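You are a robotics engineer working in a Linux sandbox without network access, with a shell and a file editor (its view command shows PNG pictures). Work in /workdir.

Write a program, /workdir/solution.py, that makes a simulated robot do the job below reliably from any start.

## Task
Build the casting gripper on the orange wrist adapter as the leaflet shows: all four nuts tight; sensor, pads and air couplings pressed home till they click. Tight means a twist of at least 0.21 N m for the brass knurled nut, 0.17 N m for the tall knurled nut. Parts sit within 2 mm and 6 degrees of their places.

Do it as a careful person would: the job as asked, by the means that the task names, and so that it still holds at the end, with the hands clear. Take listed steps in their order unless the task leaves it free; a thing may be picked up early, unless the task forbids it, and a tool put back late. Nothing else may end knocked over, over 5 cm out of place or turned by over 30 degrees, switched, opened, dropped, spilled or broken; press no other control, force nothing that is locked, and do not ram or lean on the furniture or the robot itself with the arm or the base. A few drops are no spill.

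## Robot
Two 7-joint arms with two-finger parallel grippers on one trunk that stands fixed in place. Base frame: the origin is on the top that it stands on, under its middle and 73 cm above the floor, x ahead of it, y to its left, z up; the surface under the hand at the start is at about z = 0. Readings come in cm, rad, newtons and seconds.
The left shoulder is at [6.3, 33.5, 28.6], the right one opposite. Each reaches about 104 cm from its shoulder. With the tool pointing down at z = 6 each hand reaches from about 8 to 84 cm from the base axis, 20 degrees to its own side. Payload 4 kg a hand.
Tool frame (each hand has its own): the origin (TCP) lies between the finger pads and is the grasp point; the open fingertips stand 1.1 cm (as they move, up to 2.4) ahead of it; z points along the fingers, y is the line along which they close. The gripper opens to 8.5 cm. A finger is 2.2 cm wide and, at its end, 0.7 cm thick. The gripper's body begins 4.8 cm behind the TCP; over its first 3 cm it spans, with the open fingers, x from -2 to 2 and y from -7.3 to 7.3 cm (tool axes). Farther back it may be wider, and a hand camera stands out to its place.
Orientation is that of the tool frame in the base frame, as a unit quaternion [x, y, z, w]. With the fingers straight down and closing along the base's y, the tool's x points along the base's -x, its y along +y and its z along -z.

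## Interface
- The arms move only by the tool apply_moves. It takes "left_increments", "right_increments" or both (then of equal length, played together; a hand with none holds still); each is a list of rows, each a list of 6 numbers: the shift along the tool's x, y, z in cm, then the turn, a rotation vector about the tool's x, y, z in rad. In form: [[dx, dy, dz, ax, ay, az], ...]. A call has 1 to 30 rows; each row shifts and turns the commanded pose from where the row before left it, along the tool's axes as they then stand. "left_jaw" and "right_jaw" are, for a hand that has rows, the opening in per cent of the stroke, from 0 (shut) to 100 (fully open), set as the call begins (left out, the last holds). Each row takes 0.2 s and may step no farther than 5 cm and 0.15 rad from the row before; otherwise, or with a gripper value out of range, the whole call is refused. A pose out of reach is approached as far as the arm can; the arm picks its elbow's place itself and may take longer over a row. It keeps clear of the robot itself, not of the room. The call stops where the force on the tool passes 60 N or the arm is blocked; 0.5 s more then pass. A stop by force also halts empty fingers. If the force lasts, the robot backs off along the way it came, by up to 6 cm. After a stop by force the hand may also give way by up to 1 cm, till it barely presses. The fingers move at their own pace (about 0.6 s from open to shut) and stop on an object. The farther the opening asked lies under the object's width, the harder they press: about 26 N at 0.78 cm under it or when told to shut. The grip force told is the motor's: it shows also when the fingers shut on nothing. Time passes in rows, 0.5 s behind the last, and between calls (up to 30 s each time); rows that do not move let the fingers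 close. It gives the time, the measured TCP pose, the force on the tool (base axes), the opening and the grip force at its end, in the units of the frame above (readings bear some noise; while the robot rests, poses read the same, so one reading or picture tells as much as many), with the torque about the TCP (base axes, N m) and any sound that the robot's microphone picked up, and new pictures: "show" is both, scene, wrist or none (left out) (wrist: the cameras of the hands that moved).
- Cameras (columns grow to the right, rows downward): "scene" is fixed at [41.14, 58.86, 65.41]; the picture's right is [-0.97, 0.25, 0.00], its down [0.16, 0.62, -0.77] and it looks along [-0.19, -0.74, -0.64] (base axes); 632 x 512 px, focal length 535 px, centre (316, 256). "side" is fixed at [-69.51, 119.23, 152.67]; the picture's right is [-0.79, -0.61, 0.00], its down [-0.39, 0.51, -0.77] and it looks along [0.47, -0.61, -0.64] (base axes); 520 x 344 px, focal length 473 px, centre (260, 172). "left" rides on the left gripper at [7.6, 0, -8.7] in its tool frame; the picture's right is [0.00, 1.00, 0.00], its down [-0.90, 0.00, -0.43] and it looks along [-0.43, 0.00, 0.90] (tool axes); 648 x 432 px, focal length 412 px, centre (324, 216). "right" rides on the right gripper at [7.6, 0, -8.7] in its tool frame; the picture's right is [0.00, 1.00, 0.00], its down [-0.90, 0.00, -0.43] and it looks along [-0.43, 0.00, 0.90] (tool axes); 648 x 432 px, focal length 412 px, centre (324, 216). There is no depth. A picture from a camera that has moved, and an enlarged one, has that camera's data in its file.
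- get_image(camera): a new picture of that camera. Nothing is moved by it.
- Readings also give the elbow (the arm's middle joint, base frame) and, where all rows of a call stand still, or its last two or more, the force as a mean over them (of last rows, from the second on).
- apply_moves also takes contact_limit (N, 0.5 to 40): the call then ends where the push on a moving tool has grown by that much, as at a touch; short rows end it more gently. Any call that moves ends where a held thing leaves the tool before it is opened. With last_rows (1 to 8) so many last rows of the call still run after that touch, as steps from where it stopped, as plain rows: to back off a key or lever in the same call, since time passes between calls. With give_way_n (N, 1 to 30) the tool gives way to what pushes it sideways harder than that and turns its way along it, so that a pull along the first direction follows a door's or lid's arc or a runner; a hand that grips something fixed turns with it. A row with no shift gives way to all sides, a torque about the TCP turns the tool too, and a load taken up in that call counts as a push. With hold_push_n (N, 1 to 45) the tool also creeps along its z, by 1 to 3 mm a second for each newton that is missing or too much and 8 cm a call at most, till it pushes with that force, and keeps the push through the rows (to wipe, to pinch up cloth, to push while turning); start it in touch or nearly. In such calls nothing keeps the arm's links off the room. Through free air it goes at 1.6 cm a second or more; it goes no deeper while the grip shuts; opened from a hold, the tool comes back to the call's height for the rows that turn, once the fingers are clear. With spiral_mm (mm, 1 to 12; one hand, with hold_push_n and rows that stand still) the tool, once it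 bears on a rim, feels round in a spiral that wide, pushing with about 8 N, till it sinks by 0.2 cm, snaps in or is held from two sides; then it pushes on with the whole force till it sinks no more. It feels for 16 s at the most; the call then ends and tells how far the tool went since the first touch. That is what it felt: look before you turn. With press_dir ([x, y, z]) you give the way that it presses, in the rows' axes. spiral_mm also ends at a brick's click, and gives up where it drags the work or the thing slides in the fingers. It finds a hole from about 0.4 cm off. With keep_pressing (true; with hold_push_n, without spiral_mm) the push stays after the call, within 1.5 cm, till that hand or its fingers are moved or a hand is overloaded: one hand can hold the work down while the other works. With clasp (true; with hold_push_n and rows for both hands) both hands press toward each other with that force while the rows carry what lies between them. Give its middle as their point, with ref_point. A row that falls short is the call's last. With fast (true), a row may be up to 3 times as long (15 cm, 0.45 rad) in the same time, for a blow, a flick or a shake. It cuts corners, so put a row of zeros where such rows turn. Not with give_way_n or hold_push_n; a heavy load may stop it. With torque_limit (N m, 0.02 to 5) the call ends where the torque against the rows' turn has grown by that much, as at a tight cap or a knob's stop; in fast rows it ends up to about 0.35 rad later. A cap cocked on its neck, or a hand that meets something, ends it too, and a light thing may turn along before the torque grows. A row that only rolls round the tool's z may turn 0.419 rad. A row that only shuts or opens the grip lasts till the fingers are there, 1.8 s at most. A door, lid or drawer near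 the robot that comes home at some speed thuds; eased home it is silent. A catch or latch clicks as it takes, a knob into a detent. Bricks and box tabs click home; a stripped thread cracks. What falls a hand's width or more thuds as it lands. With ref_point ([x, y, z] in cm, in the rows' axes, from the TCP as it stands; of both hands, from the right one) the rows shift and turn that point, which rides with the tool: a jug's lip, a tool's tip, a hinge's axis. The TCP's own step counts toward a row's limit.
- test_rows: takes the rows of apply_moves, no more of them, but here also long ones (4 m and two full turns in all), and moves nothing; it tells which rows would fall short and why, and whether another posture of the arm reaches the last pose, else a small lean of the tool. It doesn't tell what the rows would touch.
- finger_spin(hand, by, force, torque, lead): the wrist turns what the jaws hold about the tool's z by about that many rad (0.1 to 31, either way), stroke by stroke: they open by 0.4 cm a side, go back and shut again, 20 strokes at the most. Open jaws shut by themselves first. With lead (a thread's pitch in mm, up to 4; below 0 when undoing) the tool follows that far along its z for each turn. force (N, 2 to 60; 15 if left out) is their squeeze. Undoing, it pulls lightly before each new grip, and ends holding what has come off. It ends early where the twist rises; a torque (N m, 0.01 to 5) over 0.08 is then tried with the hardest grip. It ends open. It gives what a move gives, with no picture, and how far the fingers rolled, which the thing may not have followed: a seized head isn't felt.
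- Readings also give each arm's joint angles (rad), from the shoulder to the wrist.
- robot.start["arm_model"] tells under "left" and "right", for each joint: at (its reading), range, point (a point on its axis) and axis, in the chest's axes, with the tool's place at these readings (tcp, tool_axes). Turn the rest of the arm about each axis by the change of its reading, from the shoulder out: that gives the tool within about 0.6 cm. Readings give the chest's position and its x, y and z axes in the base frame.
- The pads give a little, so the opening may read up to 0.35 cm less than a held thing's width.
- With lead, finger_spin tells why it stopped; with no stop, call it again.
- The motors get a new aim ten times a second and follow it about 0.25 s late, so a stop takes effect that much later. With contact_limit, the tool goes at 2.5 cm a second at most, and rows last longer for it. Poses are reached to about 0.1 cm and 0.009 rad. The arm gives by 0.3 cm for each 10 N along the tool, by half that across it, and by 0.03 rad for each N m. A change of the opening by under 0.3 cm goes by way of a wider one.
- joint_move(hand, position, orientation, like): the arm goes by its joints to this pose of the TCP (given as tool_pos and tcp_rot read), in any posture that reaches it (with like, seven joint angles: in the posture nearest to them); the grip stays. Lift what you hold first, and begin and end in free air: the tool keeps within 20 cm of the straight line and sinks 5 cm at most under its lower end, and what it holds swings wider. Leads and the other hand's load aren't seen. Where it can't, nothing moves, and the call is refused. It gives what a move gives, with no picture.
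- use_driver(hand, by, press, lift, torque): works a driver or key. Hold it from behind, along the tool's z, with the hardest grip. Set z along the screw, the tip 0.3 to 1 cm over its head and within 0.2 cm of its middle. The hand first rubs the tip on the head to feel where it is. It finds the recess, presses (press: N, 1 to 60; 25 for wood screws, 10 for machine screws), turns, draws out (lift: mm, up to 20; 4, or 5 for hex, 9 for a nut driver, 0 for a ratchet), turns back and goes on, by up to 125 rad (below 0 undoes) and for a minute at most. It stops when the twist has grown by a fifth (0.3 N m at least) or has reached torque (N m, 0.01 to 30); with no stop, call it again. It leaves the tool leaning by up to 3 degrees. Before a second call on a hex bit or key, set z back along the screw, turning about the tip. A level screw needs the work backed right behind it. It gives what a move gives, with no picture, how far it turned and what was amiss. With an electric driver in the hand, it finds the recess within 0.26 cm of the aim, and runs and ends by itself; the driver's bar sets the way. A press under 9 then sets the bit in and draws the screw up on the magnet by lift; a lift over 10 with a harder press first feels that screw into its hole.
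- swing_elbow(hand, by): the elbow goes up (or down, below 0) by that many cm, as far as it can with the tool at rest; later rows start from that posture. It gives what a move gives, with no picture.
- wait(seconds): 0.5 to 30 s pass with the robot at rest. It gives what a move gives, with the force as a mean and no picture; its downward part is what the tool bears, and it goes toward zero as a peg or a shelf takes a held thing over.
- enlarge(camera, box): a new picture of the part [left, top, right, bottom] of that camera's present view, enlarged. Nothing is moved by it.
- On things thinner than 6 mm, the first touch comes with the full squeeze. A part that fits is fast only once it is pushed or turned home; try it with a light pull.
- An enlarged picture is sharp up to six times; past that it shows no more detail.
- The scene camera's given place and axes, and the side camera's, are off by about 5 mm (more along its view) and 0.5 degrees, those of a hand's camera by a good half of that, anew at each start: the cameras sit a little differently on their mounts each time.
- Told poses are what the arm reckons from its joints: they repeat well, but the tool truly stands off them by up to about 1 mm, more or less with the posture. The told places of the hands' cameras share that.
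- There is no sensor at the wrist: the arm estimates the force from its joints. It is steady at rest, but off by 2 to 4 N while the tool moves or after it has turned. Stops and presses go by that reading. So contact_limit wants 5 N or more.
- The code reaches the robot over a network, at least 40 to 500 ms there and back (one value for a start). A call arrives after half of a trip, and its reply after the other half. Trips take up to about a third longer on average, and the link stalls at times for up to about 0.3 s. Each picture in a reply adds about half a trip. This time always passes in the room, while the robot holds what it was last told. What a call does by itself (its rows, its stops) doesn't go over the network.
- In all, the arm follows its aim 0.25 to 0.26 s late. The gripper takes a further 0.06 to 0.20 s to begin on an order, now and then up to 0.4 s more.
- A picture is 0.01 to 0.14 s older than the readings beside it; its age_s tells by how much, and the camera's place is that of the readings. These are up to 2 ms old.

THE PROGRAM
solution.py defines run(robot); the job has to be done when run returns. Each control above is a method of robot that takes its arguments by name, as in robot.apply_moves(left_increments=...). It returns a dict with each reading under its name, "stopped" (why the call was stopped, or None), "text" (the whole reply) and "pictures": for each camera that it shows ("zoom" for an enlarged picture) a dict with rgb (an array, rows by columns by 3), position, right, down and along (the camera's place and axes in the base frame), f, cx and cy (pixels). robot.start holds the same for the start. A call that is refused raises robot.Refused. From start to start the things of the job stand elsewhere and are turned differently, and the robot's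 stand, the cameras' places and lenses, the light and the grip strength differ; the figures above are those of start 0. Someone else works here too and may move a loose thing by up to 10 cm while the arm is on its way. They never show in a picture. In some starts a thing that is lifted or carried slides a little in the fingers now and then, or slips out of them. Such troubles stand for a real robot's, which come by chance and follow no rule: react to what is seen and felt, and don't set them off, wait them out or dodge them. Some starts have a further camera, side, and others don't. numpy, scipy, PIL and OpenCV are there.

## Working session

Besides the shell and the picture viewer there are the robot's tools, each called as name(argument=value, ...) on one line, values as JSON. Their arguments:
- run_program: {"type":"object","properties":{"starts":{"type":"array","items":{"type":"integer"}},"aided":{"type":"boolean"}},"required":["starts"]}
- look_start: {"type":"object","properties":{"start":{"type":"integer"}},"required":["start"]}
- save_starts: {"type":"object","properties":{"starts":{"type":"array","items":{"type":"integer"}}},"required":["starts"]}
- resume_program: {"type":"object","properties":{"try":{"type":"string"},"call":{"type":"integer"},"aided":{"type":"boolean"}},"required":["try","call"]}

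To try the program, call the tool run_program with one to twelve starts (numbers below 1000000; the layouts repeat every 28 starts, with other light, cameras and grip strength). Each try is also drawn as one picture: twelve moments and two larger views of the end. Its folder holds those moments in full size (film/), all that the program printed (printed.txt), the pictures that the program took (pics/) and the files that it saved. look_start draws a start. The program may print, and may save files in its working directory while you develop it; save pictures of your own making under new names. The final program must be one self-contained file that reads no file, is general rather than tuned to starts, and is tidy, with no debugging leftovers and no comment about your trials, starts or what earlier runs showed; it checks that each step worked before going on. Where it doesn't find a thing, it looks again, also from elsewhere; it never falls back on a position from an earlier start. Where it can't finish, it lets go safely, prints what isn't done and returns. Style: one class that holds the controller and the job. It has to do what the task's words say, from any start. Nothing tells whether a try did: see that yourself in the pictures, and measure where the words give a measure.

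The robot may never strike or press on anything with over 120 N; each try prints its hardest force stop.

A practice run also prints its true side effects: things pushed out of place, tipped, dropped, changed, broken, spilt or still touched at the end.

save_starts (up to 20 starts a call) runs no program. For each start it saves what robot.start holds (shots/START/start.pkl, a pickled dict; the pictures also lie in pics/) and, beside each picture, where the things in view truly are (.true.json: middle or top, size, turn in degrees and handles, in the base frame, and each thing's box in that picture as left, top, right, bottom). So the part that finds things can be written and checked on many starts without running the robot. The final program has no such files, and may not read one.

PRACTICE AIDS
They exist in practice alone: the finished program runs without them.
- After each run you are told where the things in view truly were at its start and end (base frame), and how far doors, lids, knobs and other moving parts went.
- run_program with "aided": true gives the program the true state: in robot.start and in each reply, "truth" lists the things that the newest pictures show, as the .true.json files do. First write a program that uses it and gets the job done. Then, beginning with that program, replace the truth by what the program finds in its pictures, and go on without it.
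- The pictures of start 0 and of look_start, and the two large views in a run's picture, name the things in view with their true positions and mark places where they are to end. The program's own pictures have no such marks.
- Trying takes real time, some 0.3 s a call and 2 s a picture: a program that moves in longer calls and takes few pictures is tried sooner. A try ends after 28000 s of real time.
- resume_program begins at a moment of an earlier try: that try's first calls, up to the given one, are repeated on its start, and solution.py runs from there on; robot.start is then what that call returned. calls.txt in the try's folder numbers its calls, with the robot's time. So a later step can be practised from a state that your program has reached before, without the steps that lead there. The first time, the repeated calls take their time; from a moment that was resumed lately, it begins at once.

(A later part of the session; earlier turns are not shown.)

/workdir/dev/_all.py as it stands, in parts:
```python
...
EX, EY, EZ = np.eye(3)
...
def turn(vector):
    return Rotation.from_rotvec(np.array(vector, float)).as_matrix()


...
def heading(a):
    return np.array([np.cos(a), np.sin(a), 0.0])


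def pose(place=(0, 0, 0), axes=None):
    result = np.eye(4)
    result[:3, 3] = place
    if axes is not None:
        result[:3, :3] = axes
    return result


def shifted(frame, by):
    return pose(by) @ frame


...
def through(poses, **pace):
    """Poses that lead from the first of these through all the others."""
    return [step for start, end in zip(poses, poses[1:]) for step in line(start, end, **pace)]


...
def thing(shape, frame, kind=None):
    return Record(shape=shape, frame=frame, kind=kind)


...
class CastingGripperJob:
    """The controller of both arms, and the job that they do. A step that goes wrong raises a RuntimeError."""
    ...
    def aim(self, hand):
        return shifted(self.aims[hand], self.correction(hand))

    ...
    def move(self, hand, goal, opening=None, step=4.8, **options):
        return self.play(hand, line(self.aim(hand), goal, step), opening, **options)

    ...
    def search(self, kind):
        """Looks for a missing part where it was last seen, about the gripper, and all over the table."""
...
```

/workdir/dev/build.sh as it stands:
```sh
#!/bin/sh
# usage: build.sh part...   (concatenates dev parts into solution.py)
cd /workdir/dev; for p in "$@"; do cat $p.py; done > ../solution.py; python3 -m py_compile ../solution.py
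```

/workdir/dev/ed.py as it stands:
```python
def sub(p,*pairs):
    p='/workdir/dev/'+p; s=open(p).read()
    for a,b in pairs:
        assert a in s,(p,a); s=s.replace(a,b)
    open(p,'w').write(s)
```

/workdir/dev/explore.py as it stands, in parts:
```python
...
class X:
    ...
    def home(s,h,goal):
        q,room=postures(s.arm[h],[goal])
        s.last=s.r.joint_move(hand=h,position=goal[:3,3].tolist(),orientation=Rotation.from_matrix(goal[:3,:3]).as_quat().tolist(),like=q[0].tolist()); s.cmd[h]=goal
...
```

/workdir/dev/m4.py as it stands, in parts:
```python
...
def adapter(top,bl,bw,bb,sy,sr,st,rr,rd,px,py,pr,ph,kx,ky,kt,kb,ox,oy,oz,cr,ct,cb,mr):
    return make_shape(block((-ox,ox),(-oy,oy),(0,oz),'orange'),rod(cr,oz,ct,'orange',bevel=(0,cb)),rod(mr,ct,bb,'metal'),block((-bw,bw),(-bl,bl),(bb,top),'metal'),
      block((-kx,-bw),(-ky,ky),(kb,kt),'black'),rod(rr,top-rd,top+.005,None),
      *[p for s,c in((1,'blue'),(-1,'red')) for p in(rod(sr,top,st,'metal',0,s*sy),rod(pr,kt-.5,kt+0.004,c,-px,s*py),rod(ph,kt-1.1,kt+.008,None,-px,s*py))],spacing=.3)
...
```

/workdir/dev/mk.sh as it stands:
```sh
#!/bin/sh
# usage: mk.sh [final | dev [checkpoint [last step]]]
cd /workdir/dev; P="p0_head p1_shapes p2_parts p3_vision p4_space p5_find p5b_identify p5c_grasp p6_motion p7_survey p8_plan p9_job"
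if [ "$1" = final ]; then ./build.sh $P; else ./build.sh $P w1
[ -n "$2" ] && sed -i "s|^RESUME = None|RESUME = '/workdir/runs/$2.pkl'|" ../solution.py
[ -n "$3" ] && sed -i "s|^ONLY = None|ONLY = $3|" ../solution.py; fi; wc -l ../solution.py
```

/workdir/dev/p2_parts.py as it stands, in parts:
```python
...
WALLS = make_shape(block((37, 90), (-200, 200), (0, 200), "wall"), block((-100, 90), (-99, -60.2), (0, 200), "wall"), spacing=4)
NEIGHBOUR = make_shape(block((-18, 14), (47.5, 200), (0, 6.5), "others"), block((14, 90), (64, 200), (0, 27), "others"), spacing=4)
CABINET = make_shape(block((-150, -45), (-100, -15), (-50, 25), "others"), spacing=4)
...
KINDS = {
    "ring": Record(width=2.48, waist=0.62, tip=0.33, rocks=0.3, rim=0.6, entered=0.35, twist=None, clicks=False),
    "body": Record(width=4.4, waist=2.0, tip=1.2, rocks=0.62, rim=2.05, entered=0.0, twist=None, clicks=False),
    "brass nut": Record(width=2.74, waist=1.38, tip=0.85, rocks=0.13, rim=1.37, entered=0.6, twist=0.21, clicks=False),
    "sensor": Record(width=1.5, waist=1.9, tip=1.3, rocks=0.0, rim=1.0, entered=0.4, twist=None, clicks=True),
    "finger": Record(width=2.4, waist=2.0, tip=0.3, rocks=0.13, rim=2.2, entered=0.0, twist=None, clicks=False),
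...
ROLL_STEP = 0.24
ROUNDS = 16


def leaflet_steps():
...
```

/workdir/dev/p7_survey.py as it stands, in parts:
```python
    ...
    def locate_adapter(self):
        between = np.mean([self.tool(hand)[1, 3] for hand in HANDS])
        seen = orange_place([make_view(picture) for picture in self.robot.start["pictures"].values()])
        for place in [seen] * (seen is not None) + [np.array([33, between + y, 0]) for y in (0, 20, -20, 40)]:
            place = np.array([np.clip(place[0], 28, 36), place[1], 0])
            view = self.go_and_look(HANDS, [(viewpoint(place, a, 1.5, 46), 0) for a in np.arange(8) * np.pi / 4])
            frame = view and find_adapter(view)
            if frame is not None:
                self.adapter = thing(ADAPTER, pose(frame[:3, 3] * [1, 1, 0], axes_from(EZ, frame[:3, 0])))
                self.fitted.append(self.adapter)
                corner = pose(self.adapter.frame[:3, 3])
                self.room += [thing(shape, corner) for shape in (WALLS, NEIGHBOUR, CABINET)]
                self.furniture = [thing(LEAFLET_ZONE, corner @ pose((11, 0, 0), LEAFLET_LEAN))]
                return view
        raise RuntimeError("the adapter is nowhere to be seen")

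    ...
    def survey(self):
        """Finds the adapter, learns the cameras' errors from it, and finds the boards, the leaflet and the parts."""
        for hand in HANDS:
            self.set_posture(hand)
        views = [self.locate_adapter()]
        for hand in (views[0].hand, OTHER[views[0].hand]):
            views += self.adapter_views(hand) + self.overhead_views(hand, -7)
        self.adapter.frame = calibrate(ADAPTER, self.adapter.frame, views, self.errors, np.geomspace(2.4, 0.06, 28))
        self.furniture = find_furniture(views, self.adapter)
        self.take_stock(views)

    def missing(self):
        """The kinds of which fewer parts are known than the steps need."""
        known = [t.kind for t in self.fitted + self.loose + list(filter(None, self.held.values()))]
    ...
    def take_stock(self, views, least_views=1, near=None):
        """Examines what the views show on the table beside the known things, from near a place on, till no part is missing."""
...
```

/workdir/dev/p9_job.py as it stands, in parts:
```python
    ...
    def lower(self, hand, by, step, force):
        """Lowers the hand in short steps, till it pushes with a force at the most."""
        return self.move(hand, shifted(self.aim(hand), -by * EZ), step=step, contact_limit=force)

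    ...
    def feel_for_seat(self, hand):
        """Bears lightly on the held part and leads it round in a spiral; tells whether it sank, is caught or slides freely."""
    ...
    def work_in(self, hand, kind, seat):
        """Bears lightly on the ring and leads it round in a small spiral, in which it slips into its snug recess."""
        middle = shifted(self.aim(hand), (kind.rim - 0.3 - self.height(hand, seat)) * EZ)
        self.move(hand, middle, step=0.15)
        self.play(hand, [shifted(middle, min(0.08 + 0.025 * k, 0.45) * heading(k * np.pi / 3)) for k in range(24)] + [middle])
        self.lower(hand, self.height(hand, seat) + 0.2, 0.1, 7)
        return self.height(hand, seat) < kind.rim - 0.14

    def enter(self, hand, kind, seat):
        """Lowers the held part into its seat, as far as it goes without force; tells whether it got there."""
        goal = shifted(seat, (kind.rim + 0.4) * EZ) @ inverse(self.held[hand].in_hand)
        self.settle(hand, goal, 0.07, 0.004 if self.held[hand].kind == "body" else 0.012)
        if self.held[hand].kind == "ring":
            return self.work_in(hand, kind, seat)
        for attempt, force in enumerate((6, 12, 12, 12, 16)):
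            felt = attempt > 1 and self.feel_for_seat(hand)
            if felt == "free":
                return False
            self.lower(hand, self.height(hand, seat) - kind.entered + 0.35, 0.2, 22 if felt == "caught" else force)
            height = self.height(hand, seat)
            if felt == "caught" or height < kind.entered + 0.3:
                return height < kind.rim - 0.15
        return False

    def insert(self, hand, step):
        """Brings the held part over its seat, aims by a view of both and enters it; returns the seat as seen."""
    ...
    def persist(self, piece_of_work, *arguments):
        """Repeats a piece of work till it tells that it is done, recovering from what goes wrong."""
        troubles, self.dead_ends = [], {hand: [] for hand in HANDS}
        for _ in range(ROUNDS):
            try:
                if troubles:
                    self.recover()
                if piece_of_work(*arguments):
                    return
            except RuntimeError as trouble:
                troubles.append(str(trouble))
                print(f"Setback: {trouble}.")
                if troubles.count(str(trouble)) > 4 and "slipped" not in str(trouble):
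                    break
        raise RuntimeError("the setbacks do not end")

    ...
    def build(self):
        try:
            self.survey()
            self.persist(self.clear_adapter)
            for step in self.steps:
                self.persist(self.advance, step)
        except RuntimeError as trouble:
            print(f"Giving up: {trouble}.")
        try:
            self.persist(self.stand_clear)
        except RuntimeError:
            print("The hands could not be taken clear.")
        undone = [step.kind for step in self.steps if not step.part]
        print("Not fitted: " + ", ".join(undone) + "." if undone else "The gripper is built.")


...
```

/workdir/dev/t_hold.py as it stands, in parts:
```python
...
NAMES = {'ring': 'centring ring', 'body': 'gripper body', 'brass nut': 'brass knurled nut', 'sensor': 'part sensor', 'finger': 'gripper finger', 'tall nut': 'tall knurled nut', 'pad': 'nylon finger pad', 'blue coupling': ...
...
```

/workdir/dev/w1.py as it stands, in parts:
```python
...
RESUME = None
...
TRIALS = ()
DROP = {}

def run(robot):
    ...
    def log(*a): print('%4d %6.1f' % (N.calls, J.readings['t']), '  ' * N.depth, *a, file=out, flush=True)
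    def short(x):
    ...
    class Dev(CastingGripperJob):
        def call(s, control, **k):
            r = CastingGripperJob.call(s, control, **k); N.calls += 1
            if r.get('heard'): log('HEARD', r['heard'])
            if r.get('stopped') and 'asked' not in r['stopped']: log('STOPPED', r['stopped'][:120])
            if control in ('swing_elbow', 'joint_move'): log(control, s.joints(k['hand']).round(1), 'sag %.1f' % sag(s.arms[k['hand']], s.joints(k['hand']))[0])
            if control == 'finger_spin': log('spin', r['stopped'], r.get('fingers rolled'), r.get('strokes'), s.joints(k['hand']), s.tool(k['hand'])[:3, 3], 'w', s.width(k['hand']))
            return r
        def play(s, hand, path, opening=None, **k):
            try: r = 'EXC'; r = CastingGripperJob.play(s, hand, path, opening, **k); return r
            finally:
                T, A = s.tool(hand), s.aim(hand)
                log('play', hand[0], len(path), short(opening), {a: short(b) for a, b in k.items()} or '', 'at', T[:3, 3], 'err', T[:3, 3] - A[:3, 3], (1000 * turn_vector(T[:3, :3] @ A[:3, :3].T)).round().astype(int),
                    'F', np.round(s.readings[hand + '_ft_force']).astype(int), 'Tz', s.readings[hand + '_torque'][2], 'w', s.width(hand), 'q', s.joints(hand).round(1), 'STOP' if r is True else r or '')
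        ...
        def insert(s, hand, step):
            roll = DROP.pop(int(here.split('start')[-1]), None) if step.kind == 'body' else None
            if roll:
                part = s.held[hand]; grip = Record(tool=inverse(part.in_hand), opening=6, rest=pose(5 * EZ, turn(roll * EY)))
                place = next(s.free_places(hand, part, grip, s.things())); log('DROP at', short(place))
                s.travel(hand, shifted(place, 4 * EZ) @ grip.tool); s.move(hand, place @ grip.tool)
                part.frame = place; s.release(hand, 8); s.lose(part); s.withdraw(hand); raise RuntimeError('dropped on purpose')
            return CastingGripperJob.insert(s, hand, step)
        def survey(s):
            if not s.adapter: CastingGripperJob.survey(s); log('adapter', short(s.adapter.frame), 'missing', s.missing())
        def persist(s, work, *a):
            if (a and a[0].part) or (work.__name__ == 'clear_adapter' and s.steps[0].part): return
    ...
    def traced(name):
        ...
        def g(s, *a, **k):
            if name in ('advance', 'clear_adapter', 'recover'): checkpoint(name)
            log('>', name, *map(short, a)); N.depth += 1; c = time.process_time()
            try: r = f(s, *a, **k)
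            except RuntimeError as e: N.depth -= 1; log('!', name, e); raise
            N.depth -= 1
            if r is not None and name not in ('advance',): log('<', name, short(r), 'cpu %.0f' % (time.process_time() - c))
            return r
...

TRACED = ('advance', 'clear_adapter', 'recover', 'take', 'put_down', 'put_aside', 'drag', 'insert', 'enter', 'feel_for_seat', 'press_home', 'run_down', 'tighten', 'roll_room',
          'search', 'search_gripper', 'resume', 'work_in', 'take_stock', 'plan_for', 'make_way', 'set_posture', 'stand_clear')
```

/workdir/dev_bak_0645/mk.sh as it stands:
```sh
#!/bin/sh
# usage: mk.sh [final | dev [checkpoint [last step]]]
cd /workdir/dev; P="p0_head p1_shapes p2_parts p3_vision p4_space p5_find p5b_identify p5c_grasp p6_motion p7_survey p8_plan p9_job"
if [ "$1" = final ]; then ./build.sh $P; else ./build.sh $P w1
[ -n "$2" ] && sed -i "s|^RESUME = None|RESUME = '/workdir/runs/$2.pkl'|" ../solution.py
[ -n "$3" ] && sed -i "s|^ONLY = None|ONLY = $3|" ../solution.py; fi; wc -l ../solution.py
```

View /workdir/pics/b.png

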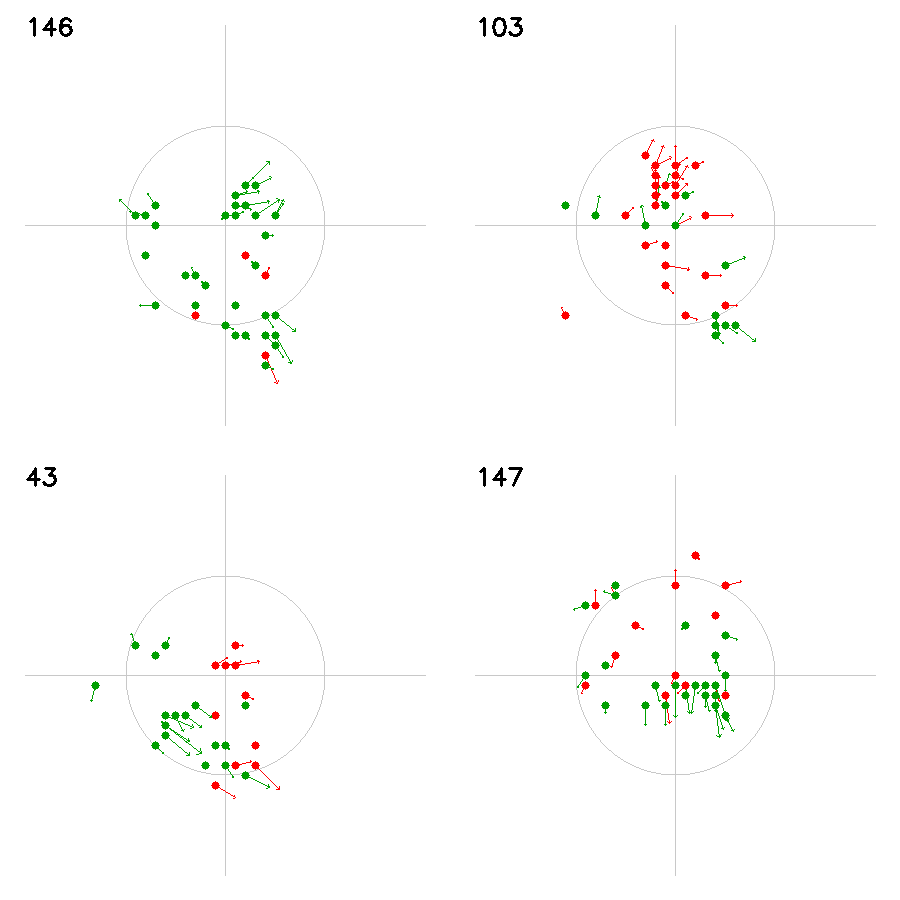

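```bash
cd /workdir/dev; grep -n -A8 "^def fingertip" p4_space.py; cat > /tmp/e.py <<'EOF'
import sys; sys.path.insert(0,'/workdir/dev')
from ed import sub
sub('p2_parts.py',('waist=0.62, tip=0.33, rocks=0.3','waist=0.62, tip=0.4, rocks=0.3'),('rim=2.05, entered=0.0','rim=2.05, entered=0.7'))
sub('p9_job.py',
('''        return self.height(hand, seat) < kind.rim - 0.14
''','''        return self.height(hand, seat) < kind.rim - 0.11

    def dip_over_ring(self, hand, seat):
        """Dips the body, from one side of its play on the studs after another, till it goes over the ring and home."""
        middle = shifted(self.aim(hand), (1.0 - self.height(hand, seat)) * EZ)
        for k in range(14):
            side = bool(k) * heading(0.8 * np.pi * k + 0.1 * k)
            dip = [0 * side, 0.45 * side, 0.25 * side, 0.25 * side - 0.75 * EZ] if k else [-0.75 * EZ]
            self.play(hand, through([self.aim(hand)] + [shifted(middle, by) for by in dip], step=0.2))
            if self.height(hand, seat) < 0.5:
                self.move(hand, shifted(middle, -0.8 * EZ), step=0.2)
                self.move(hand, shifted(middle, -1.3 * EZ), step=0.2)
                if self.height(hand, seat) < 0.2:
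                    return True
        return False
'''),
('''        for attempt, force in enumerate((6, 12, 12, 12, 16)):
            felt = attempt > 1 and self.feel_for_seat(hand)
            if felt == "free":
                return False
            self.lower(hand, self.height(hand, seat) - kind.entered + 0.35, 0.2, 22 if felt == "caught" else force)
            height = self.height(hand, seat)
            if felt == "caught" or height < kind.entered + 0.3:
                return height < kind.rim - 0.15
        return False
''','''        for attempt, force in enumerate((6, 12, 12, 12, 16)):
            felt = attempt > 1 and self.feel_for_seat(hand)
            if felt == "free":
                return False
            self.lower(hand, self.height(hand, seat) - kind.entered + 0.35, 0.2, 22 if felt == "caught" else force)
            height = self.height(hand, seat)
            if felt == "caught" or height < kind.entered + 0.3:
                return height < kind.rim - 0.15 and (self.held[hand].kind != "body" or self.dip_over_ring(hand, seat))
        return False
'''))
sub('w1.py',("'work_in',","'work_in', 'dip_over_ring',"))
EOF
python3 /tmp/e.py; grep -n "entered" p*.py | cut -c1-170
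cat > x_body.py <<'EOF'


TRIALS = ('body',)
def trials(s, hand, step, log, versus, NAMES):
    import random, os
    random.seed(os.getcwd()); part, kind = s.held[hand], KINDS[step.kind]
    def truth():
        s.call('get_image', camera=hand); t = [t for t in s.readings['truth'] if t['name'] in (NAMES['body'], NAMES['ring'])]
        return ' '.join('%s T%d %s' % (x['name'][:1], x['tilt'], x['centre']) for x in t)
    for big in range(12):
        t0 = s.readings['t']; seat = s.insert(hand, step)
        log('TRIAL home after %.0f s' % (s.readings['t'] - t0), s.height(hand, seat), truth())
        a = random.uniform(0, 6.28); low = shifted(s.aim(hand), 0.45 * EZ)
        s.play(hand, through([s.aim(hand), low, shifted(low, 0.45 * heading(a)), shifted(low, 0.3 * heading(a)), shifted(low, 0.3 * heading(a) + 0.9 * EZ), shifted(low, 1.2 * EZ), shifted(low, 4 * EZ)], step=0.2))
        log('TRIAL pushed to %.0f' % np.degrees(a), truth())
    raise KeyboardInterrupt
EOF
./build.sh p0_head p1_shapes p2_parts p3_vision p4_space p5_find p5b_identify p5c_grasp p6_motion p7_survey p8_plan p9_job w1 x_body
```

```text
24:def fingertip(opening):
25-    """How far the fingertips stand ahead of the TCP."""
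26-    return np.sqrt(5.7 ** 2 - (opening / 2 - 0.6) ** 2) - 3.3
27-
28-
29-def balls(start, end, radius, count):
30-    """A row of balls: (x, y, z, radius) for each."""
31-    return np.column_stack([np.linspace(start, end, count), np.full(count, radius)])
32-
p2_parts.py:55:# How it goes in: how high over its place it meets the rim, how high it bears once it has entered, and what makes it fast.
p2_parts.py:57:    "ring": Record(width=2.48, waist=0.62, tip=0.4, rocks=0.3, rim=0.6, entered=0.35, twist=None, clicks=False),
p2_parts.py:58:    "body": Record(width=4.4, waist=2.0, tip=1.2, rocks=0.62, rim=2.05, entered=0.7, twist=None, clicks=False),
p2_parts.py:59:    "brass nut": Record(width=2.74, waist=1.38, tip=0.85, rocks=0.13, rim=1.37, entered=0.6, twist=0.21, clicks=False),
p2_parts.py:60:    "sensor": Record(width=1.5, waist=1.9, tip=1.3, rocks=0.0, rim=1.0, entered=0.4, twist=None, clicks=True),
p2_parts.py:61:    "finger": Record(width=2.4, waist=2.0, tip=0.3, rocks=0.13, rim=2.2, entered=0.0, twist=None, clicks=False),
p2_parts.py:62:    "tall nut": Record(width=2.48, waist=3.15, tip=2.7, rocks=0.0, rim=1.4, entered=0.6, twist=0.17, clicks=False),
p2_parts.py:63:    "pad": Record(width=2.2, waist=0.8, tip=0.35, rocks=0.26, rim=0.9, entered=0.4, twist=None, clicks=True),
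p2_parts.py:64:    "blue coupling": Record(width=1.8, waist=2.2, tip=1.7, rocks=0.0, rim=1.0, entered=0.5, twist=None, clicks=True),
p2_parts.py:65:    "red coupling": Record(width=1.8, waist=2.2, tip=1.7, rocks=0.0, rim=1.0, entered=0.5, twist=None, clicks=True),
p8_plan.py:44:        released = pose(kind.entered * (step.kind == "ring") * EZ) @ frames
p9_job.py:176:            self.lower(hand, self.height(hand, seat) - kind.entered + 0.35, 0.2, 22 if felt == "caught" else force)
p9_job.py:178:            if felt == "caught" or height < kind.entered + 0.3:
p9_job.py:203:        over = pose(down + (kind.entered + 0.8) * EZ, axes_from(-EZ, self.aim(hand)[:3, 0]))
p9_job.py:340:        return part.kind == step.kind and np.hypot(x, y) < 0.35 and twist < 0.25 and z < kind.entered + 0.3 and (caught or not step.resumed)
```

run_program(starts=[146,103,43,147], aided=true)

```text
start 146: the program ran to its end; ended at 516 s after 273 calls; force stops 0; side effects: gr body is still touched; picture: runs/022_start146/film.png
truly, at the start (base frame, cm): centring ring middle [37.3, -22.6, 0.6], turned 123.0 degrees; gripper body middle [22.5, -48.7, 3.2], turned -11.0 degrees; gripper finger middle [18.6, -64.8, 2.2], turned -131.0 degrees; gripper finger middle [22.4, -38.5, 2.2], turned 35.0 degrees; part sensor middle [21.2, -23.4, 1.4], turned 118.0 degrees; blue air coupling middle [13.5, -0.4, 1.7], turned -140.0 degrees; red air coupling middle [19.2, -28.4, 1.7], turned 174.0 degrees; brass knurled nut middle [35.8, -73.5, 1.0], turned -167.0 degrees; brass knurled nut middle [19.1, -72.9, 1.0], turned 46.0 degrees; tall knurled nut middle [30.3, -67.6, 3.4], turned 53.0 degrees; tall knurled nut middle [37.5, -66.0, 3.4], turned -156.0 degrees;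 nylon finger pad middle [41.9, -10.5, 2.6], turned -74.0 degrees; nylon finger pad middle [24.7, 5.2, 1.1], turned -144.0 degrees; parts board middle [35.6, -7.6, 0.8], turned -89.0 degrees; parts board middle [33.8, -63.5, 0.8], turned -90.0 degrees; knurled pump nut middle [37.3, 12.5, 2.8], turned 90.0 degrees
truly, at the end (base frame, cm): centring ring middle [35.8, -38.0, 5.2], turned -132.0 degrees; gripper body middle [35.8, -38.0, 12.5], turned 90.0 degrees; gripper finger middle [18.6, -64.8, 2.2], turned -131.0 degrees; gripper finger middle [10.0, -62.8, 2.2], turned 119.0 degrees; part sensor middle [21.2, -23.4, 1.4], turned 118.0 degrees; blue air coupling middle [13.5, -0.4, 1.7], turned -140.0 degrees; red air coupling middle [19.2, -28.4, 1.7], turned 174.0 degrees; brass knurled nut middle [35.8, -73.5, 1.0], turned -167.0 degrees; brass knurled nut middle [19.1, -72.9, 1.0], turned 46.0 degrees; tall knurled nut middle [30.3, -67.6, 3.4], turned 53.0 degrees; tall knurled nut middle [37.5, -66.0, 3.4], turned -156.0 degrees; nylon finger pad middle [41.9, -10.5, 2.6], turned -74.0 degrees; nylon finger pad middle [24.7, 5.2, 1.1], turned -144.0 degrees; leaflet middle [61.0, -45.8, 13.3], turned -87.0 degrees; parts board middle [33.8, -63.5, 0.8], turned -90.0 degrees; parts board middle [35.6, -7.6, 0.8], turned -89.0 degrees
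lf.fit_part(plan.hand, step)
    ~~~~~~~~~~~~~^^^^^^^^^^^^^^^^^
  File "solution.py", line 2372, in fit_part
    G['trials'](s, hand, step, log, versus, NAMES)
    ~~~~~~~~~~~^^^^^^^^^^^^^^^^^^^^^^^^^^^^^^^^^^^
  File "solution.py", line 2430, in trials
    raise KeyboardInterrupt
KeyboardInterrupt

t 516 calls 273 cpu 58

start 103: the program ran to its end; ended at 538 s after 323 calls; force stops 0; side effects: gr body is still touched; picture: runs/022_start103/film.png
truly, at the start (base frame, cm): centring ring middle [39.7, -11.1, 0.6], turned -74.0 degrees; gripper body middle [10.4, -52.4, 3.2], turned -127.0 degrees; gripper finger middle [32.4, -85.5, 2.2], turned -120.0 degrees; gripper finger middle [28.1, -62.1, 2.2], turned 87.0 degrees; part sensor middle [44.6, -36.1, 1.4], turned -111.0 degrees; blue air coupling middle [19.5, -34.1, 1.7], turned 13.0 degrees; red air coupling middle [9.0, -25.6, 1.7], turned 67.0 degrees; brass knurled nut middle [43.7, -58.0, 1.0], turned -64.0 degrees; brass knurled nut middle [19.4, -70.2, 1.3], turned 92.0 degrees; tall knurled nut middle [47.3, -74.8, 1.0], turned -173.0 degrees; tall knurled nut middle [7.5, -79.3, 1.0], turned -79.0 degrees; nylon finger pad middle [19.5, -22.6, 1.1], turned 152.0 degrees; nylon finger pad middle [40.5, -33.8, 1.1], turned 31.0 degrees; leaflet middle [59.9, -57.3, 13.3], turned -90.0 degrees; parts board middle [33.8, -73.5, 0.8], turned -90.0 degrees; pump rotor middle [43.8, 4.0, 3.7], turned 90.0 degrees
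truly, at the end (base frame, cm): centring ring middle [35.8, -48.0, 5.2], turned 120.0 degrees; gripper body middle [35.4, -47.8, 12.3], turned 90.0 degrees; gripper finger middle [32.4, -85.5, 2.2], turned -120.0 degrees; gripper finger middle [28.1, -62.1, 2.2], turned 87.0 degrees; part sensor middle [44.6, -36.1, 1.4], turned -111.0 degrees; blue air coupling middle [19.5, -34.1, 1.7], turned 13.0 degrees; brass knurled nut middle [43.7, -58.0, 1.0], turned -64.0 degrees; brass knurled nut middle [19.4, -70.2, 1.3], turned 92.0 degrees; tall knurled nut middle [47.3, -74.8, 1.0], turned -173.0 degrees; tall knurled nut middle [7.5, -79.3, 1.0], turned -79.0 degrees; nylon finger pad middle [19.5, -22.6, 1.1], turned 152.0 degrees; nylon finger pad middle [40.5, -33.8, 1.1], turned 31.0 degrees; leaflet middle [59.9, -57.3, 13.3], turned -90.0 degrees; parts board middle [33.8, -73.5, 0.8], turned -90.0 degrees; parts board middle [33.8, -22.5, 0.8], turned -90.0 degrees; pump liner middle [43.8, 12.0, 2.4], turned 90.0 degrees
lf.fit_part(plan.hand, step)
    ~~~~~~~~~~~~~^^^^^^^^^^^^^^^^^
  File "solution.py", line 2372, in fit_part
    G['trials'](s, hand, step, log, versus, NAMES)
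    ~~~~~~~~~~~^^^^^^^^^^^^^^^^^^^^^^^^^^^^^^^^^^^
  File "solution.py", line 2430, in trials
    raise KeyboardInterrupt
KeyboardInterrupt

t 538 calls 323 cpu 58

start 43: the program ran to its end; ended at 643 s after 307 calls; force stops 0; side effects: gr body is still touched; picture: runs/022_start43/film.png
truly, at the start (base frame, cm): centring ring middle [28.3, -14.5, 0.6], turned -155.0 degrees; gripper body middle [23.3, -53.5, 3.2], turned -85.0 degrees; gripper finger middle [42.3, -64.7, 2.2], turned 93.0 degrees; gripper finger middle [18.4, -70.8, 2.2], turned 151.0 degrees; part sensor middle [54.2, -28.8, 1.4], turned 110.0 degrees; blue air coupling middle [25.6, -36.4, 1.7], turned -135.0 degrees; red air coupling middle [13.9, -27.9, 1.7], turned -169.0 degrees; brass knurled nut middle [16.4, -59.5, 1.0], turned 134.0 degrees; brass knurled nut middle [45.4, -72.1, 2.5], turned 174.0 degrees; tall knurled nut middle [16.5, -88.2, 1.0], turned 20.0 degrees; tall knurled nut middle [45.6, -56.1, 1.9], turned 98.0 degrees; nylon finger pad middle [14.7, -21.2, 1.1], turned 77.0 degrees; nylon finger pad middle [30.7, -40.7, 1.1], turned -68.0 degrees; leaflet middle [58.8, -55.1, 13.3], turned -90.0 degrees; knurled pump nut middle [37.3, -2.5, 2.8], turned 90.0 degrees; knurled pump nut middle [31.3, -2.5, 2.8], turned 90.0 degrees
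truly, at the end (base frame, cm): centring ring middle [35.8, -53.0, 5.2], turned 73.0 degrees; gripper body middle [35.6, -53.1, 12.4], turned 90.0 degrees; gripper finger middle [15.7, -78.0, 2.2], turned 0.0 degrees; gripper finger middle [18.4, -70.8, 2.2], turned 151.0 degrees; part sensor middle [54.2, -28.8, 1.4], turned 110.0 degrees; blue air coupling middle [25.6, -36.4, 1.7], turned -135.0 degrees; red air coupling middle [13.9, -27.9, 1.7], turned -169.0 degrees; brass knurled nut middle [16.4, -59.5, 1.0], turned 134.0 degrees; brass knurled nut middle [45.4, -72.1, 2.5], turned 174.0 degrees; tall knurled nut middle [16.5, -88.2, 1.0], turned 20.0 degrees; tall knurled nut middle [45.6, -56.1, 1.9], turned 98.0 degrees; nylon finger pad middle [14.7, -21.2, 1.1], turned 77.0 degrees; nylon finger pad middle [9.9, -15.1, 1.1], turned -90.0 degrees; leaflet middle [58.8, -55.1, 13.3], turned -90.0 degrees; parts board middle [33.8, -78.5, 0.8], turned -90.0 degrees; parts board middle [33.1, -25.9, 0.8], turned -88.0 degrees
lf.fit_part(plan.hand, step)
    ~~~~~~~~~~~~~^^^^^^^^^^^^^^^^^
  File "solution.py", line 2372, in fit_part
    G['trials'](s, hand, step, log, versus, NAMES)
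    ~~~~~~~~~~~^^^^^^^^^^^^^^^^^^^^^^^^^^^^^^^^^^^
  File "solution.py", line 2430, in trials
    raise KeyboardInterrupt
KeyboardInterrupt

t 642 calls 307 cpu 66

start 147: the program ran to its end; ended at 532 s after 279 calls; force stops 0; side effects: gr body is still touched; picture: runs/022_start147/film.png
truly, at the start (base frame, cm): centring ring middle [47.3, -11.2, 0.6], turned 125.0 degrees; gripper body middle [16.5, -50.8, 3.2], turned 163.0 degrees; gripper finger middle [39.6, -57.2, 3.1], turned 63.0 degrees; gripper finger middle [48.2, -73.8, 2.0], turned 165.0 degrees; part sensor middle [9.6, -7.7, 1.4], turned -99.0 degrees; blue air coupling middle [42.3, -24.7, 1.7], turned -56.0 degrees; red air coupling middle [39.1, 1.5, 1.7], turned 1.0 degrees; brass knurled nut middle [19.8, -33.6, 1.0], turned -131.0 degrees; brass knurled nut middle [14.6, -63.9, 1.0], turned -83.0 degrees; tall knurled nut middle [44.4, -47.8, 1.9], turned 66.0 degrees; tall knurled nut middle [19.3, -70.5, 1.9], turned 93.0 degrees; nylon finger pad middle [29.6, 0.6, 1.1], turned 153.0 degrees; nylon finger pad middle [44.6, -41.1, 1.1], turned -178.0 degrees; leaflet middle [59.5, -36.3, 13.3], turned -94.0 degrees; parts board middle [33.8, -12.5, 0.8], turned -90.0 degrees; knurled pump nut middle [37.3, 12.5, 2.8], turned 90.0 degrees
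truly, at the end (base frame, cm): centring ring middle [35.8, -38.0, 5.2], turned -22.0 degrees; gripper body middle [35.8, -38.1, 12.6], turned -90.0 degrees; gripper finger middle [39.6, -57.2, 3.1], turned 63.0 degrees; gripper finger middle [48.2, -73.8, 2.0], turned 165.0 degrees; part sensor middle [9.6, -7.7, 1.4], turned -99.0 degrees; blue air coupling middle [42.3, -24.7, 1.7], turned -56.0 degrees; red air coupling middle [39.1, 1.5, 1.7], turned 1.0 degrees; brass knurled nut middle [19.8, -33.6, 1.0], turned -131.0 degrees; brass knurled nut middle [14.6, -63.9, 1.0], turned -83.0 degrees; tall knurled nut middle [44.4, -47.8, 1.9], turned 66.0 degrees; tall knurled nut middle [19.3, -70.5, 1.9], turned 93.0 degrees; nylon finger pad middle [29.6, 0.6, 1.1], turned 153.0 degrees; nylon finger pad middle [31.0, -81.0, 1.1], turned 127.0 degrees; leaflet middle [59.5, -36.3, 13.3], turned -94.0 degrees; parts board middle [33.8, -12.5, 0.8], turned -90.0 degrees; pump flange middle [35.1, 21.0, 2.4], turned -90.0 degrees
lf.fit_part(plan.hand, step)
    ~~~~~~~~~~~~~^^^^^^^^^^^^^^^^^
  File "solution.py", line 2372, in fit_part
    G['trials'](s, hand, step, log, versus, NAMES)
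    ~~~~~~~~~~~^^^^^^^^^^^^^^^^^^^^^^^^^^^^^^^^^^^
  File "solution.py", line 2430, in trials
    raise KeyboardInterrupt
KeyboardInterrupt

t 531 calls 279 cpu 55
```

```bash
cd /workdir; cat > /tmp/b.py <<'EOF'
import re
for s in (146,103,43,147):
    o=''; n=None
    for l in open('runs/022_start%d/log.txt'%s):
        if '> dip_over_ring' in l: n=[]
        elif n is not None and re.search(r' off \[',l): n.append(l.split('[')[1].split(']')[0].split()[2])
        elif '< dip_over_ring' in l: o+=' (%s)'%','.join(n); n=None
        elif 'TRIAL home' in l: o+=' %ss %s;'%(re.search(r'after (\d+)',l)[1],''.join(re.findall(r'T\d+',l)))
        elif '< feel_for_seat' in l or '< work_in' in l: o+=' '+l.split()[3][0]+':'+l.split()[4]
        elif ' ! ' in l: o+=l[12:]
    print(s,o)
EOF
python3 /tmp/b.py
```

```text
146  w:True (0.67,0.66,0.66,0.67,0.4,0.04) 29s T0T0; (0.23,0.02) 13s T0T0; (0.21,0.02) 13s T0T0; (0.26,0.02) 14s T0T0; (0.26,0.) 13s T0T0; (0.19,0.07) 12s T0T0; (0.29,0.04) 13s T0T0; (0.24,0.04) 13s T0T0; (0.21,0.08) 14s T0T0; (0.23,0.05) 12s T0T0; (0.33,0.09) 13s T0T1; (0.21,0.05) 13s T0T0;
103  w:True (0.72,0.7,0.71,0.72,0.7,0.29,0.09) 35s T0T0; f:sank (-0.,-0.) 19s T0T0; (0.68,0.33,0.07) 16s T0T1; f:sank (0.3,0.09) 21s T0T0; (0.72,0.69,0.21,0.09) 20s T0T0; (0.26,0.09) 12s T0T0; (0.71,0.7,0.24,0.09) 19s T0T0; (0.78,0.69,0.27,0.1) 19s T0T0; f:sank (0.61,0.08,0.01) 29s T0T0; f:sank (0.68,0.13,0.1) 27s T0T0; f:sank (0.26,0.14) 24s T0T1; f:sank (0.25,0.15) 20s T0T1;
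43  w:True (0.26,0.05) 19s T0T0; (0.31,0.05) 15s T0T0; (0.3,0.04) 15s T0T0; (0.19,0.03) 15s T0T0; (0.28,0.08) 14s T0T0; (0.28,0.06) 15s T0T0; (0.25,0.08) 15s T0T1; (0.25,0.08) 15s T0T0; f:sank (0.28,0.08) 25s T0T0; (0.26,0.09) 15s T0T1; (0.28,0.11) 14s T0T0; f:sank (0.24,0.08) 20s T0T0;
147  w:True (0.56,0.56,0.56,0.56,0.56,0.56,0.56,0.54,0.58,0.56,0.56,0.11,-0.07) 50s T0T0; (0.56,0.09,-0.09) 18s T0T0; (0.33,-0.05) 11s T0T0; (0.28,-0.07) 13s T0T0; (0.25,-0.06) 13s T0T0; (0.57,0.54,0.56,0.56,0.28,-0.07) 24s T0T0; (0.54,0.54,0.57,0.59,0.17,-0.07) 24s T0T0; (0.24,-0.08) 13s T0T0; (0.6,0.23,-0.05) 16s T0T0; (0.27,-0.04) 13s T0T0; (0.25,-0.06) 13s T0T0; (0.23,-0.05) 13s T0T0;
```

```bash
cd /workdir/dev; cat > /tmp/e.py <<'EOF'
import sys; sys.path.insert(0,'/workdir/dev')
from ed import sub
sub('p9_job.py',
('for k in range(14):\n            side','for k in range(20):\n            side'),
('heading(0.8 * np.pi * k + 0.1 * k)','heading(2.6 * k)'),
('''                if self.height(hand, seat) < 0.2:
                    return True''','''                if self.height(hand, seat) < 0.3:
                    return True'''),
('''            except RuntimeError as trouble:
                troubles.append''','''            except SETBACKS as trouble:
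                troubles.append'''),
('''            self.survey()
''','''            self.persist(self.survey)
'''))
sub('p2_parts.py',('ROUNDS = 16\n','ROUNDS = 16\nSETBACKS = (RuntimeError, ValueError, LookupError, ArithmeticError, AttributeError, TypeError, cv2.error)\n'))
sub('p7_survey.py',
('''                self.fitted.append(self.adapter)
                corner = pose(self.adapter.frame[:3, 3])
                self.room += [thing(shape, corner) for shape in (WALLS, NEIGHBOUR, CABINET)]
''','''                self.fitted, self.loose, corner = [self.adapter], [], pose(self.adapter.frame[:3, 3])
                self.room[1:] = [thing(shape, corner) for shape in (WALLS, NEIGHBOUR, CABINET)]
'''),
('''        self.take_stock(views)

    def missing''','''        self.take_stock(views)
        return True

    def missing'''))
sub('w1.py',
("""            except RuntimeError as e: N.depth -= 1; log('!', name, e); raise
""","""            except RuntimeError as e: N.depth -= 1; log('!', name, e); raise
            except Exception: N.depth -= 1; log('CRASH', name, traceback.format_exc()[-900:]); raise
"""),
("""            if not s.adapter: CastingGripperJob.survey(s); log('adapter', short(s.adapter.frame), 'missing', s.missing())
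""","""            if not RESUME: CastingGripperJob.survey(s); log('adapter', short(s.adapter.frame), 'missing', s.missing())
            return True
"""),
("TRACED = ('advance',","TRACED = ('survey', 'advance',"),
("rest=pose(5 * EZ, turn(roll * EY))","rest=pose(9 * EZ, turn(roll * EY))"),
("DROP = {}","DROP = {180: 1.45}"))
EOF
python3 /tmp/e.py; python3 t_dry.py 8 12 2>&1 | tail -4; ./mk.sh dev
```

```text
(8, 15, 6, 0, 'Giving up: the setbacks do not end.\nNot fitted: ring, body, brass nut, brass nut, sensor, finger, finger, tall nut, tall nut, pad, pad, blue coupling, red coupling.\n', 'J', 2, 'S', 0, 'minq6 1.31')
(12, 16, 6, 0, 'Giving up: the setbacks do not end.\nNot fitted: ring, body, brass nut, brass nut, sensor, finger, finger, tall nut, tall nut, pad, pad, blue coupling, red coupling.\n', 'J', 2, 'S', 0, 'minq6 1.46')
2417 ../solution.py
```

```bash
cd /workdir/dev; cat t_dry.py | cut -c1-260
```

```text
from t_plan import *
def dry(L):
    J=job(L); R=J.robot; T=time.time(); out=[]
    J.confirm=lambda part,view:None
    J.seen_in_seat=lambda h,s,seat:seat
    J.measure_hold=lambda h,v:False
    J.survey=lambda:None
    take=J.take; am=R.apply_moves; cur=[0]
    def tk(plan): cur[0]=plan.grip.width; take(plan)
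    J.take=tk
    def moves(**k):
        r=am(**k)
        for h in HANDS:
            if k.get(h+'_jaw')==0 or 'torque_limit' in k and h+'_jaw' in k: R.w[h]=cur[0]
        r=R.reply(); r['heard']='snap'; return r
    R.apply_moves=moves
    def spin(hand,**k): r=R.reply(); r['stopped']='twist'; return r
    R.finger_spin=spin
    J.lower=lambda h,by,step,force:J.move(h,shifted(J.aim(h),-min(by-.35,2.5 if force<10 else 1.15 if (by,force)==(3,12) else .3)*EZ),step=step)
    rr=J.roll_room
    def roll(*a): r=rr(*a); out.append(r); return r
    J.roll_room=roll
    import io,contextlib; buf=io.StringIO(); sp=J.set_posture
    def setp(h,*a): print('posture',h,sys._getframe(1).f_code.co_name,J.tool(h)[:3,3].round(),J.joints(h).round(1)); sp(h,*a)
    J.set_posture=setp; re=J.reach
    def reach(h,goal,o=None):
        q=J.joints(h); r=re(h,goal,o)
        if not r: print('no reach',h,sys._getframe(2).f_code.co_name,goal[:3,3].round(),'from',q.round(1),'now',J.joints(h).round(1),'want',postures(J.arms[h],[goal])[0][0].round(1),'gap',J.room_at(h,[goal],8.5,J.surroundings())[0].round(1))
        return r
    J.reach=reach
    with contextlib.redirect_stdout(buf): J.build()
    ls=buf.getvalue().split('\n'); out="\n".join(ls if len(ls)<8 or os.environ.get("ALL") else ls[:2]+['... %d'%len(ls)]+ls[-4:])
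    return L,round(R.t),len(R.log),round(time.time()-T),out,'J',sum(l[1]=='J' for l in R.log),'S',sum(l[1]=='S' for l in R.log),'minq6 %.2f'%min(q[5] for h,q in R.trace)
if __name__=='__main__':
    for r in Pool(2).imap(dry,[int(a) for a in sys.argv[1:]] or range(28)): print(r,flush=True)
```

```bash
cd /workdir/dev; sed -i 's/J.survey=lambda:None/J.survey=lambda:True/' t_dry.py; timeout 500 python3 t_dry.py 2>&1 | cut -c1-150 | tail -30; ./mk.sh dev
```

```text
(0, 796, 306, 13, 'The gripper is built.\n', 'J', 2, 'S', 7, 'minq6 0.23')
(1, 771, 294, 11, 'The gripper is built.\n', 'J', 2, 'S', 6, 'minq6 0.28')
(2, 687, 264, 10, 'The gripper is built.\n', 'J', 2, 'S', 5, 'minq6 0.31')
(3, 762, 298, 16, 'The gripper is built.\n', 'J', 2, 'S', 5, 'minq6 -0.09')
(4, 815, 316, 18, 'The gripper is built.\n', 'J', 2, 'S', 7, 'minq6 0.30')
(5, 737, 286, 12, 'The gripper is built.\n', 'J', 2, 'S', 4, 'minq6 0.28')
(6, 758, 300, 13, 'The gripper is built.\n', 'J', 2, 'S', 2, 'minq6 0.27')
(7, 785, 306, 14, 'The gripper is built.\n', 'J', 2, 'S', 6, 'minq6 0.27')
(8, 778, 307, 14, 'The gripper is built.\n', 'J', 2, 'S', 5, 'minq6 0.30')
(9, 807, 309, 17, 'The gripper is built.\n', 'J', 2, 'S', 3, 'minq6 0.26')
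(10, 746, 296, 14, 'The gripper is built.\n', 'J', 2, 'S', 5, 'minq6 0.25')
(11, 675, 257, 9, 'The gripper is built.\n', 'J', 2, 'S', 5, 'minq6 0.31')
(12, 741, 286, 13, 'The gripper is built.\n', 'J', 2, 'S', 3, 'minq6 0.19')
(13, 766, 296, 13, 'The gripper is built.\n', 'J', 2, 'S', 5, 'minq6 0.17')
(14, 874, 355, 17, 'The gripper is built.\n', 'J', 2, 'S', 8, 'minq6 0.31')
(15, 870, 341, 14, 'The gripper is built.\n', 'J', 2, 'S', 6, 'minq6 0.18')
(16, 814, 313, 14, 'The gripper is built.\n', 'J', 2, 'S', 4, 'minq6 0.30')
(17, 749, 290, 14, 'The gripper is built.\n', 'J', 2, 'S', 3, 'minq6 0.32')
(18, 769, 297, 10, 'The gripper is built.\n', 'J', 2, 'S', 4, 'minq6 0.27')
(19, 829, 329, 15, 'The gripper is built.\n', 'J', 2, 'S', 6, 'minq6 0.17')
(20, 799, 311, 13, 'The gripper is built.\n', 'J', 2, 'S', 4, 'minq6 0.30')
(21, 742, 277, 12, 'The gripper is built.\n', 'J', 2, 'S', 8, 'minq6 0.40')
(22, 746, 286, 13, 'The gripper is built.\n', 'J', 2, 'S', 5, 'minq6 0.06')
(23, 716, 278, 10, 'The gripper is built.\n', 'J', 2, 'S', 5, 'minq6 0.16')
(24, 3236, 1834, 150, 'Setback: the tall nut is nowhere to be seen.\nSetback: the tall nut is nowhere to be seen.\n... 8\nSetback: the tall nut is now
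(25, 850, 342, 24, 'no reach left put_down [ 40. -35.  10.] from [ 0.1  0.6  0.4  1.8 -0.1  1.   0.8] now [ 0.1  0.6  0.4  1.8 -0.1  1.   0.8] want [ 
(26, 721, 272, 12, 'The gripper is built.\n', 'J', 2, 'S', 5, 'minq6 0.28')
(27, 739, 281, 15, 'no reach right insert [ 36. -27.  15.] from [-1.2  0.4 -0.4  2.4 -0.3  0.7 -0.6] now [-1.2  0.4 -0.4  2.4 -0.3  0.7 -0.6] want [0.
2417 ../solution.py
```

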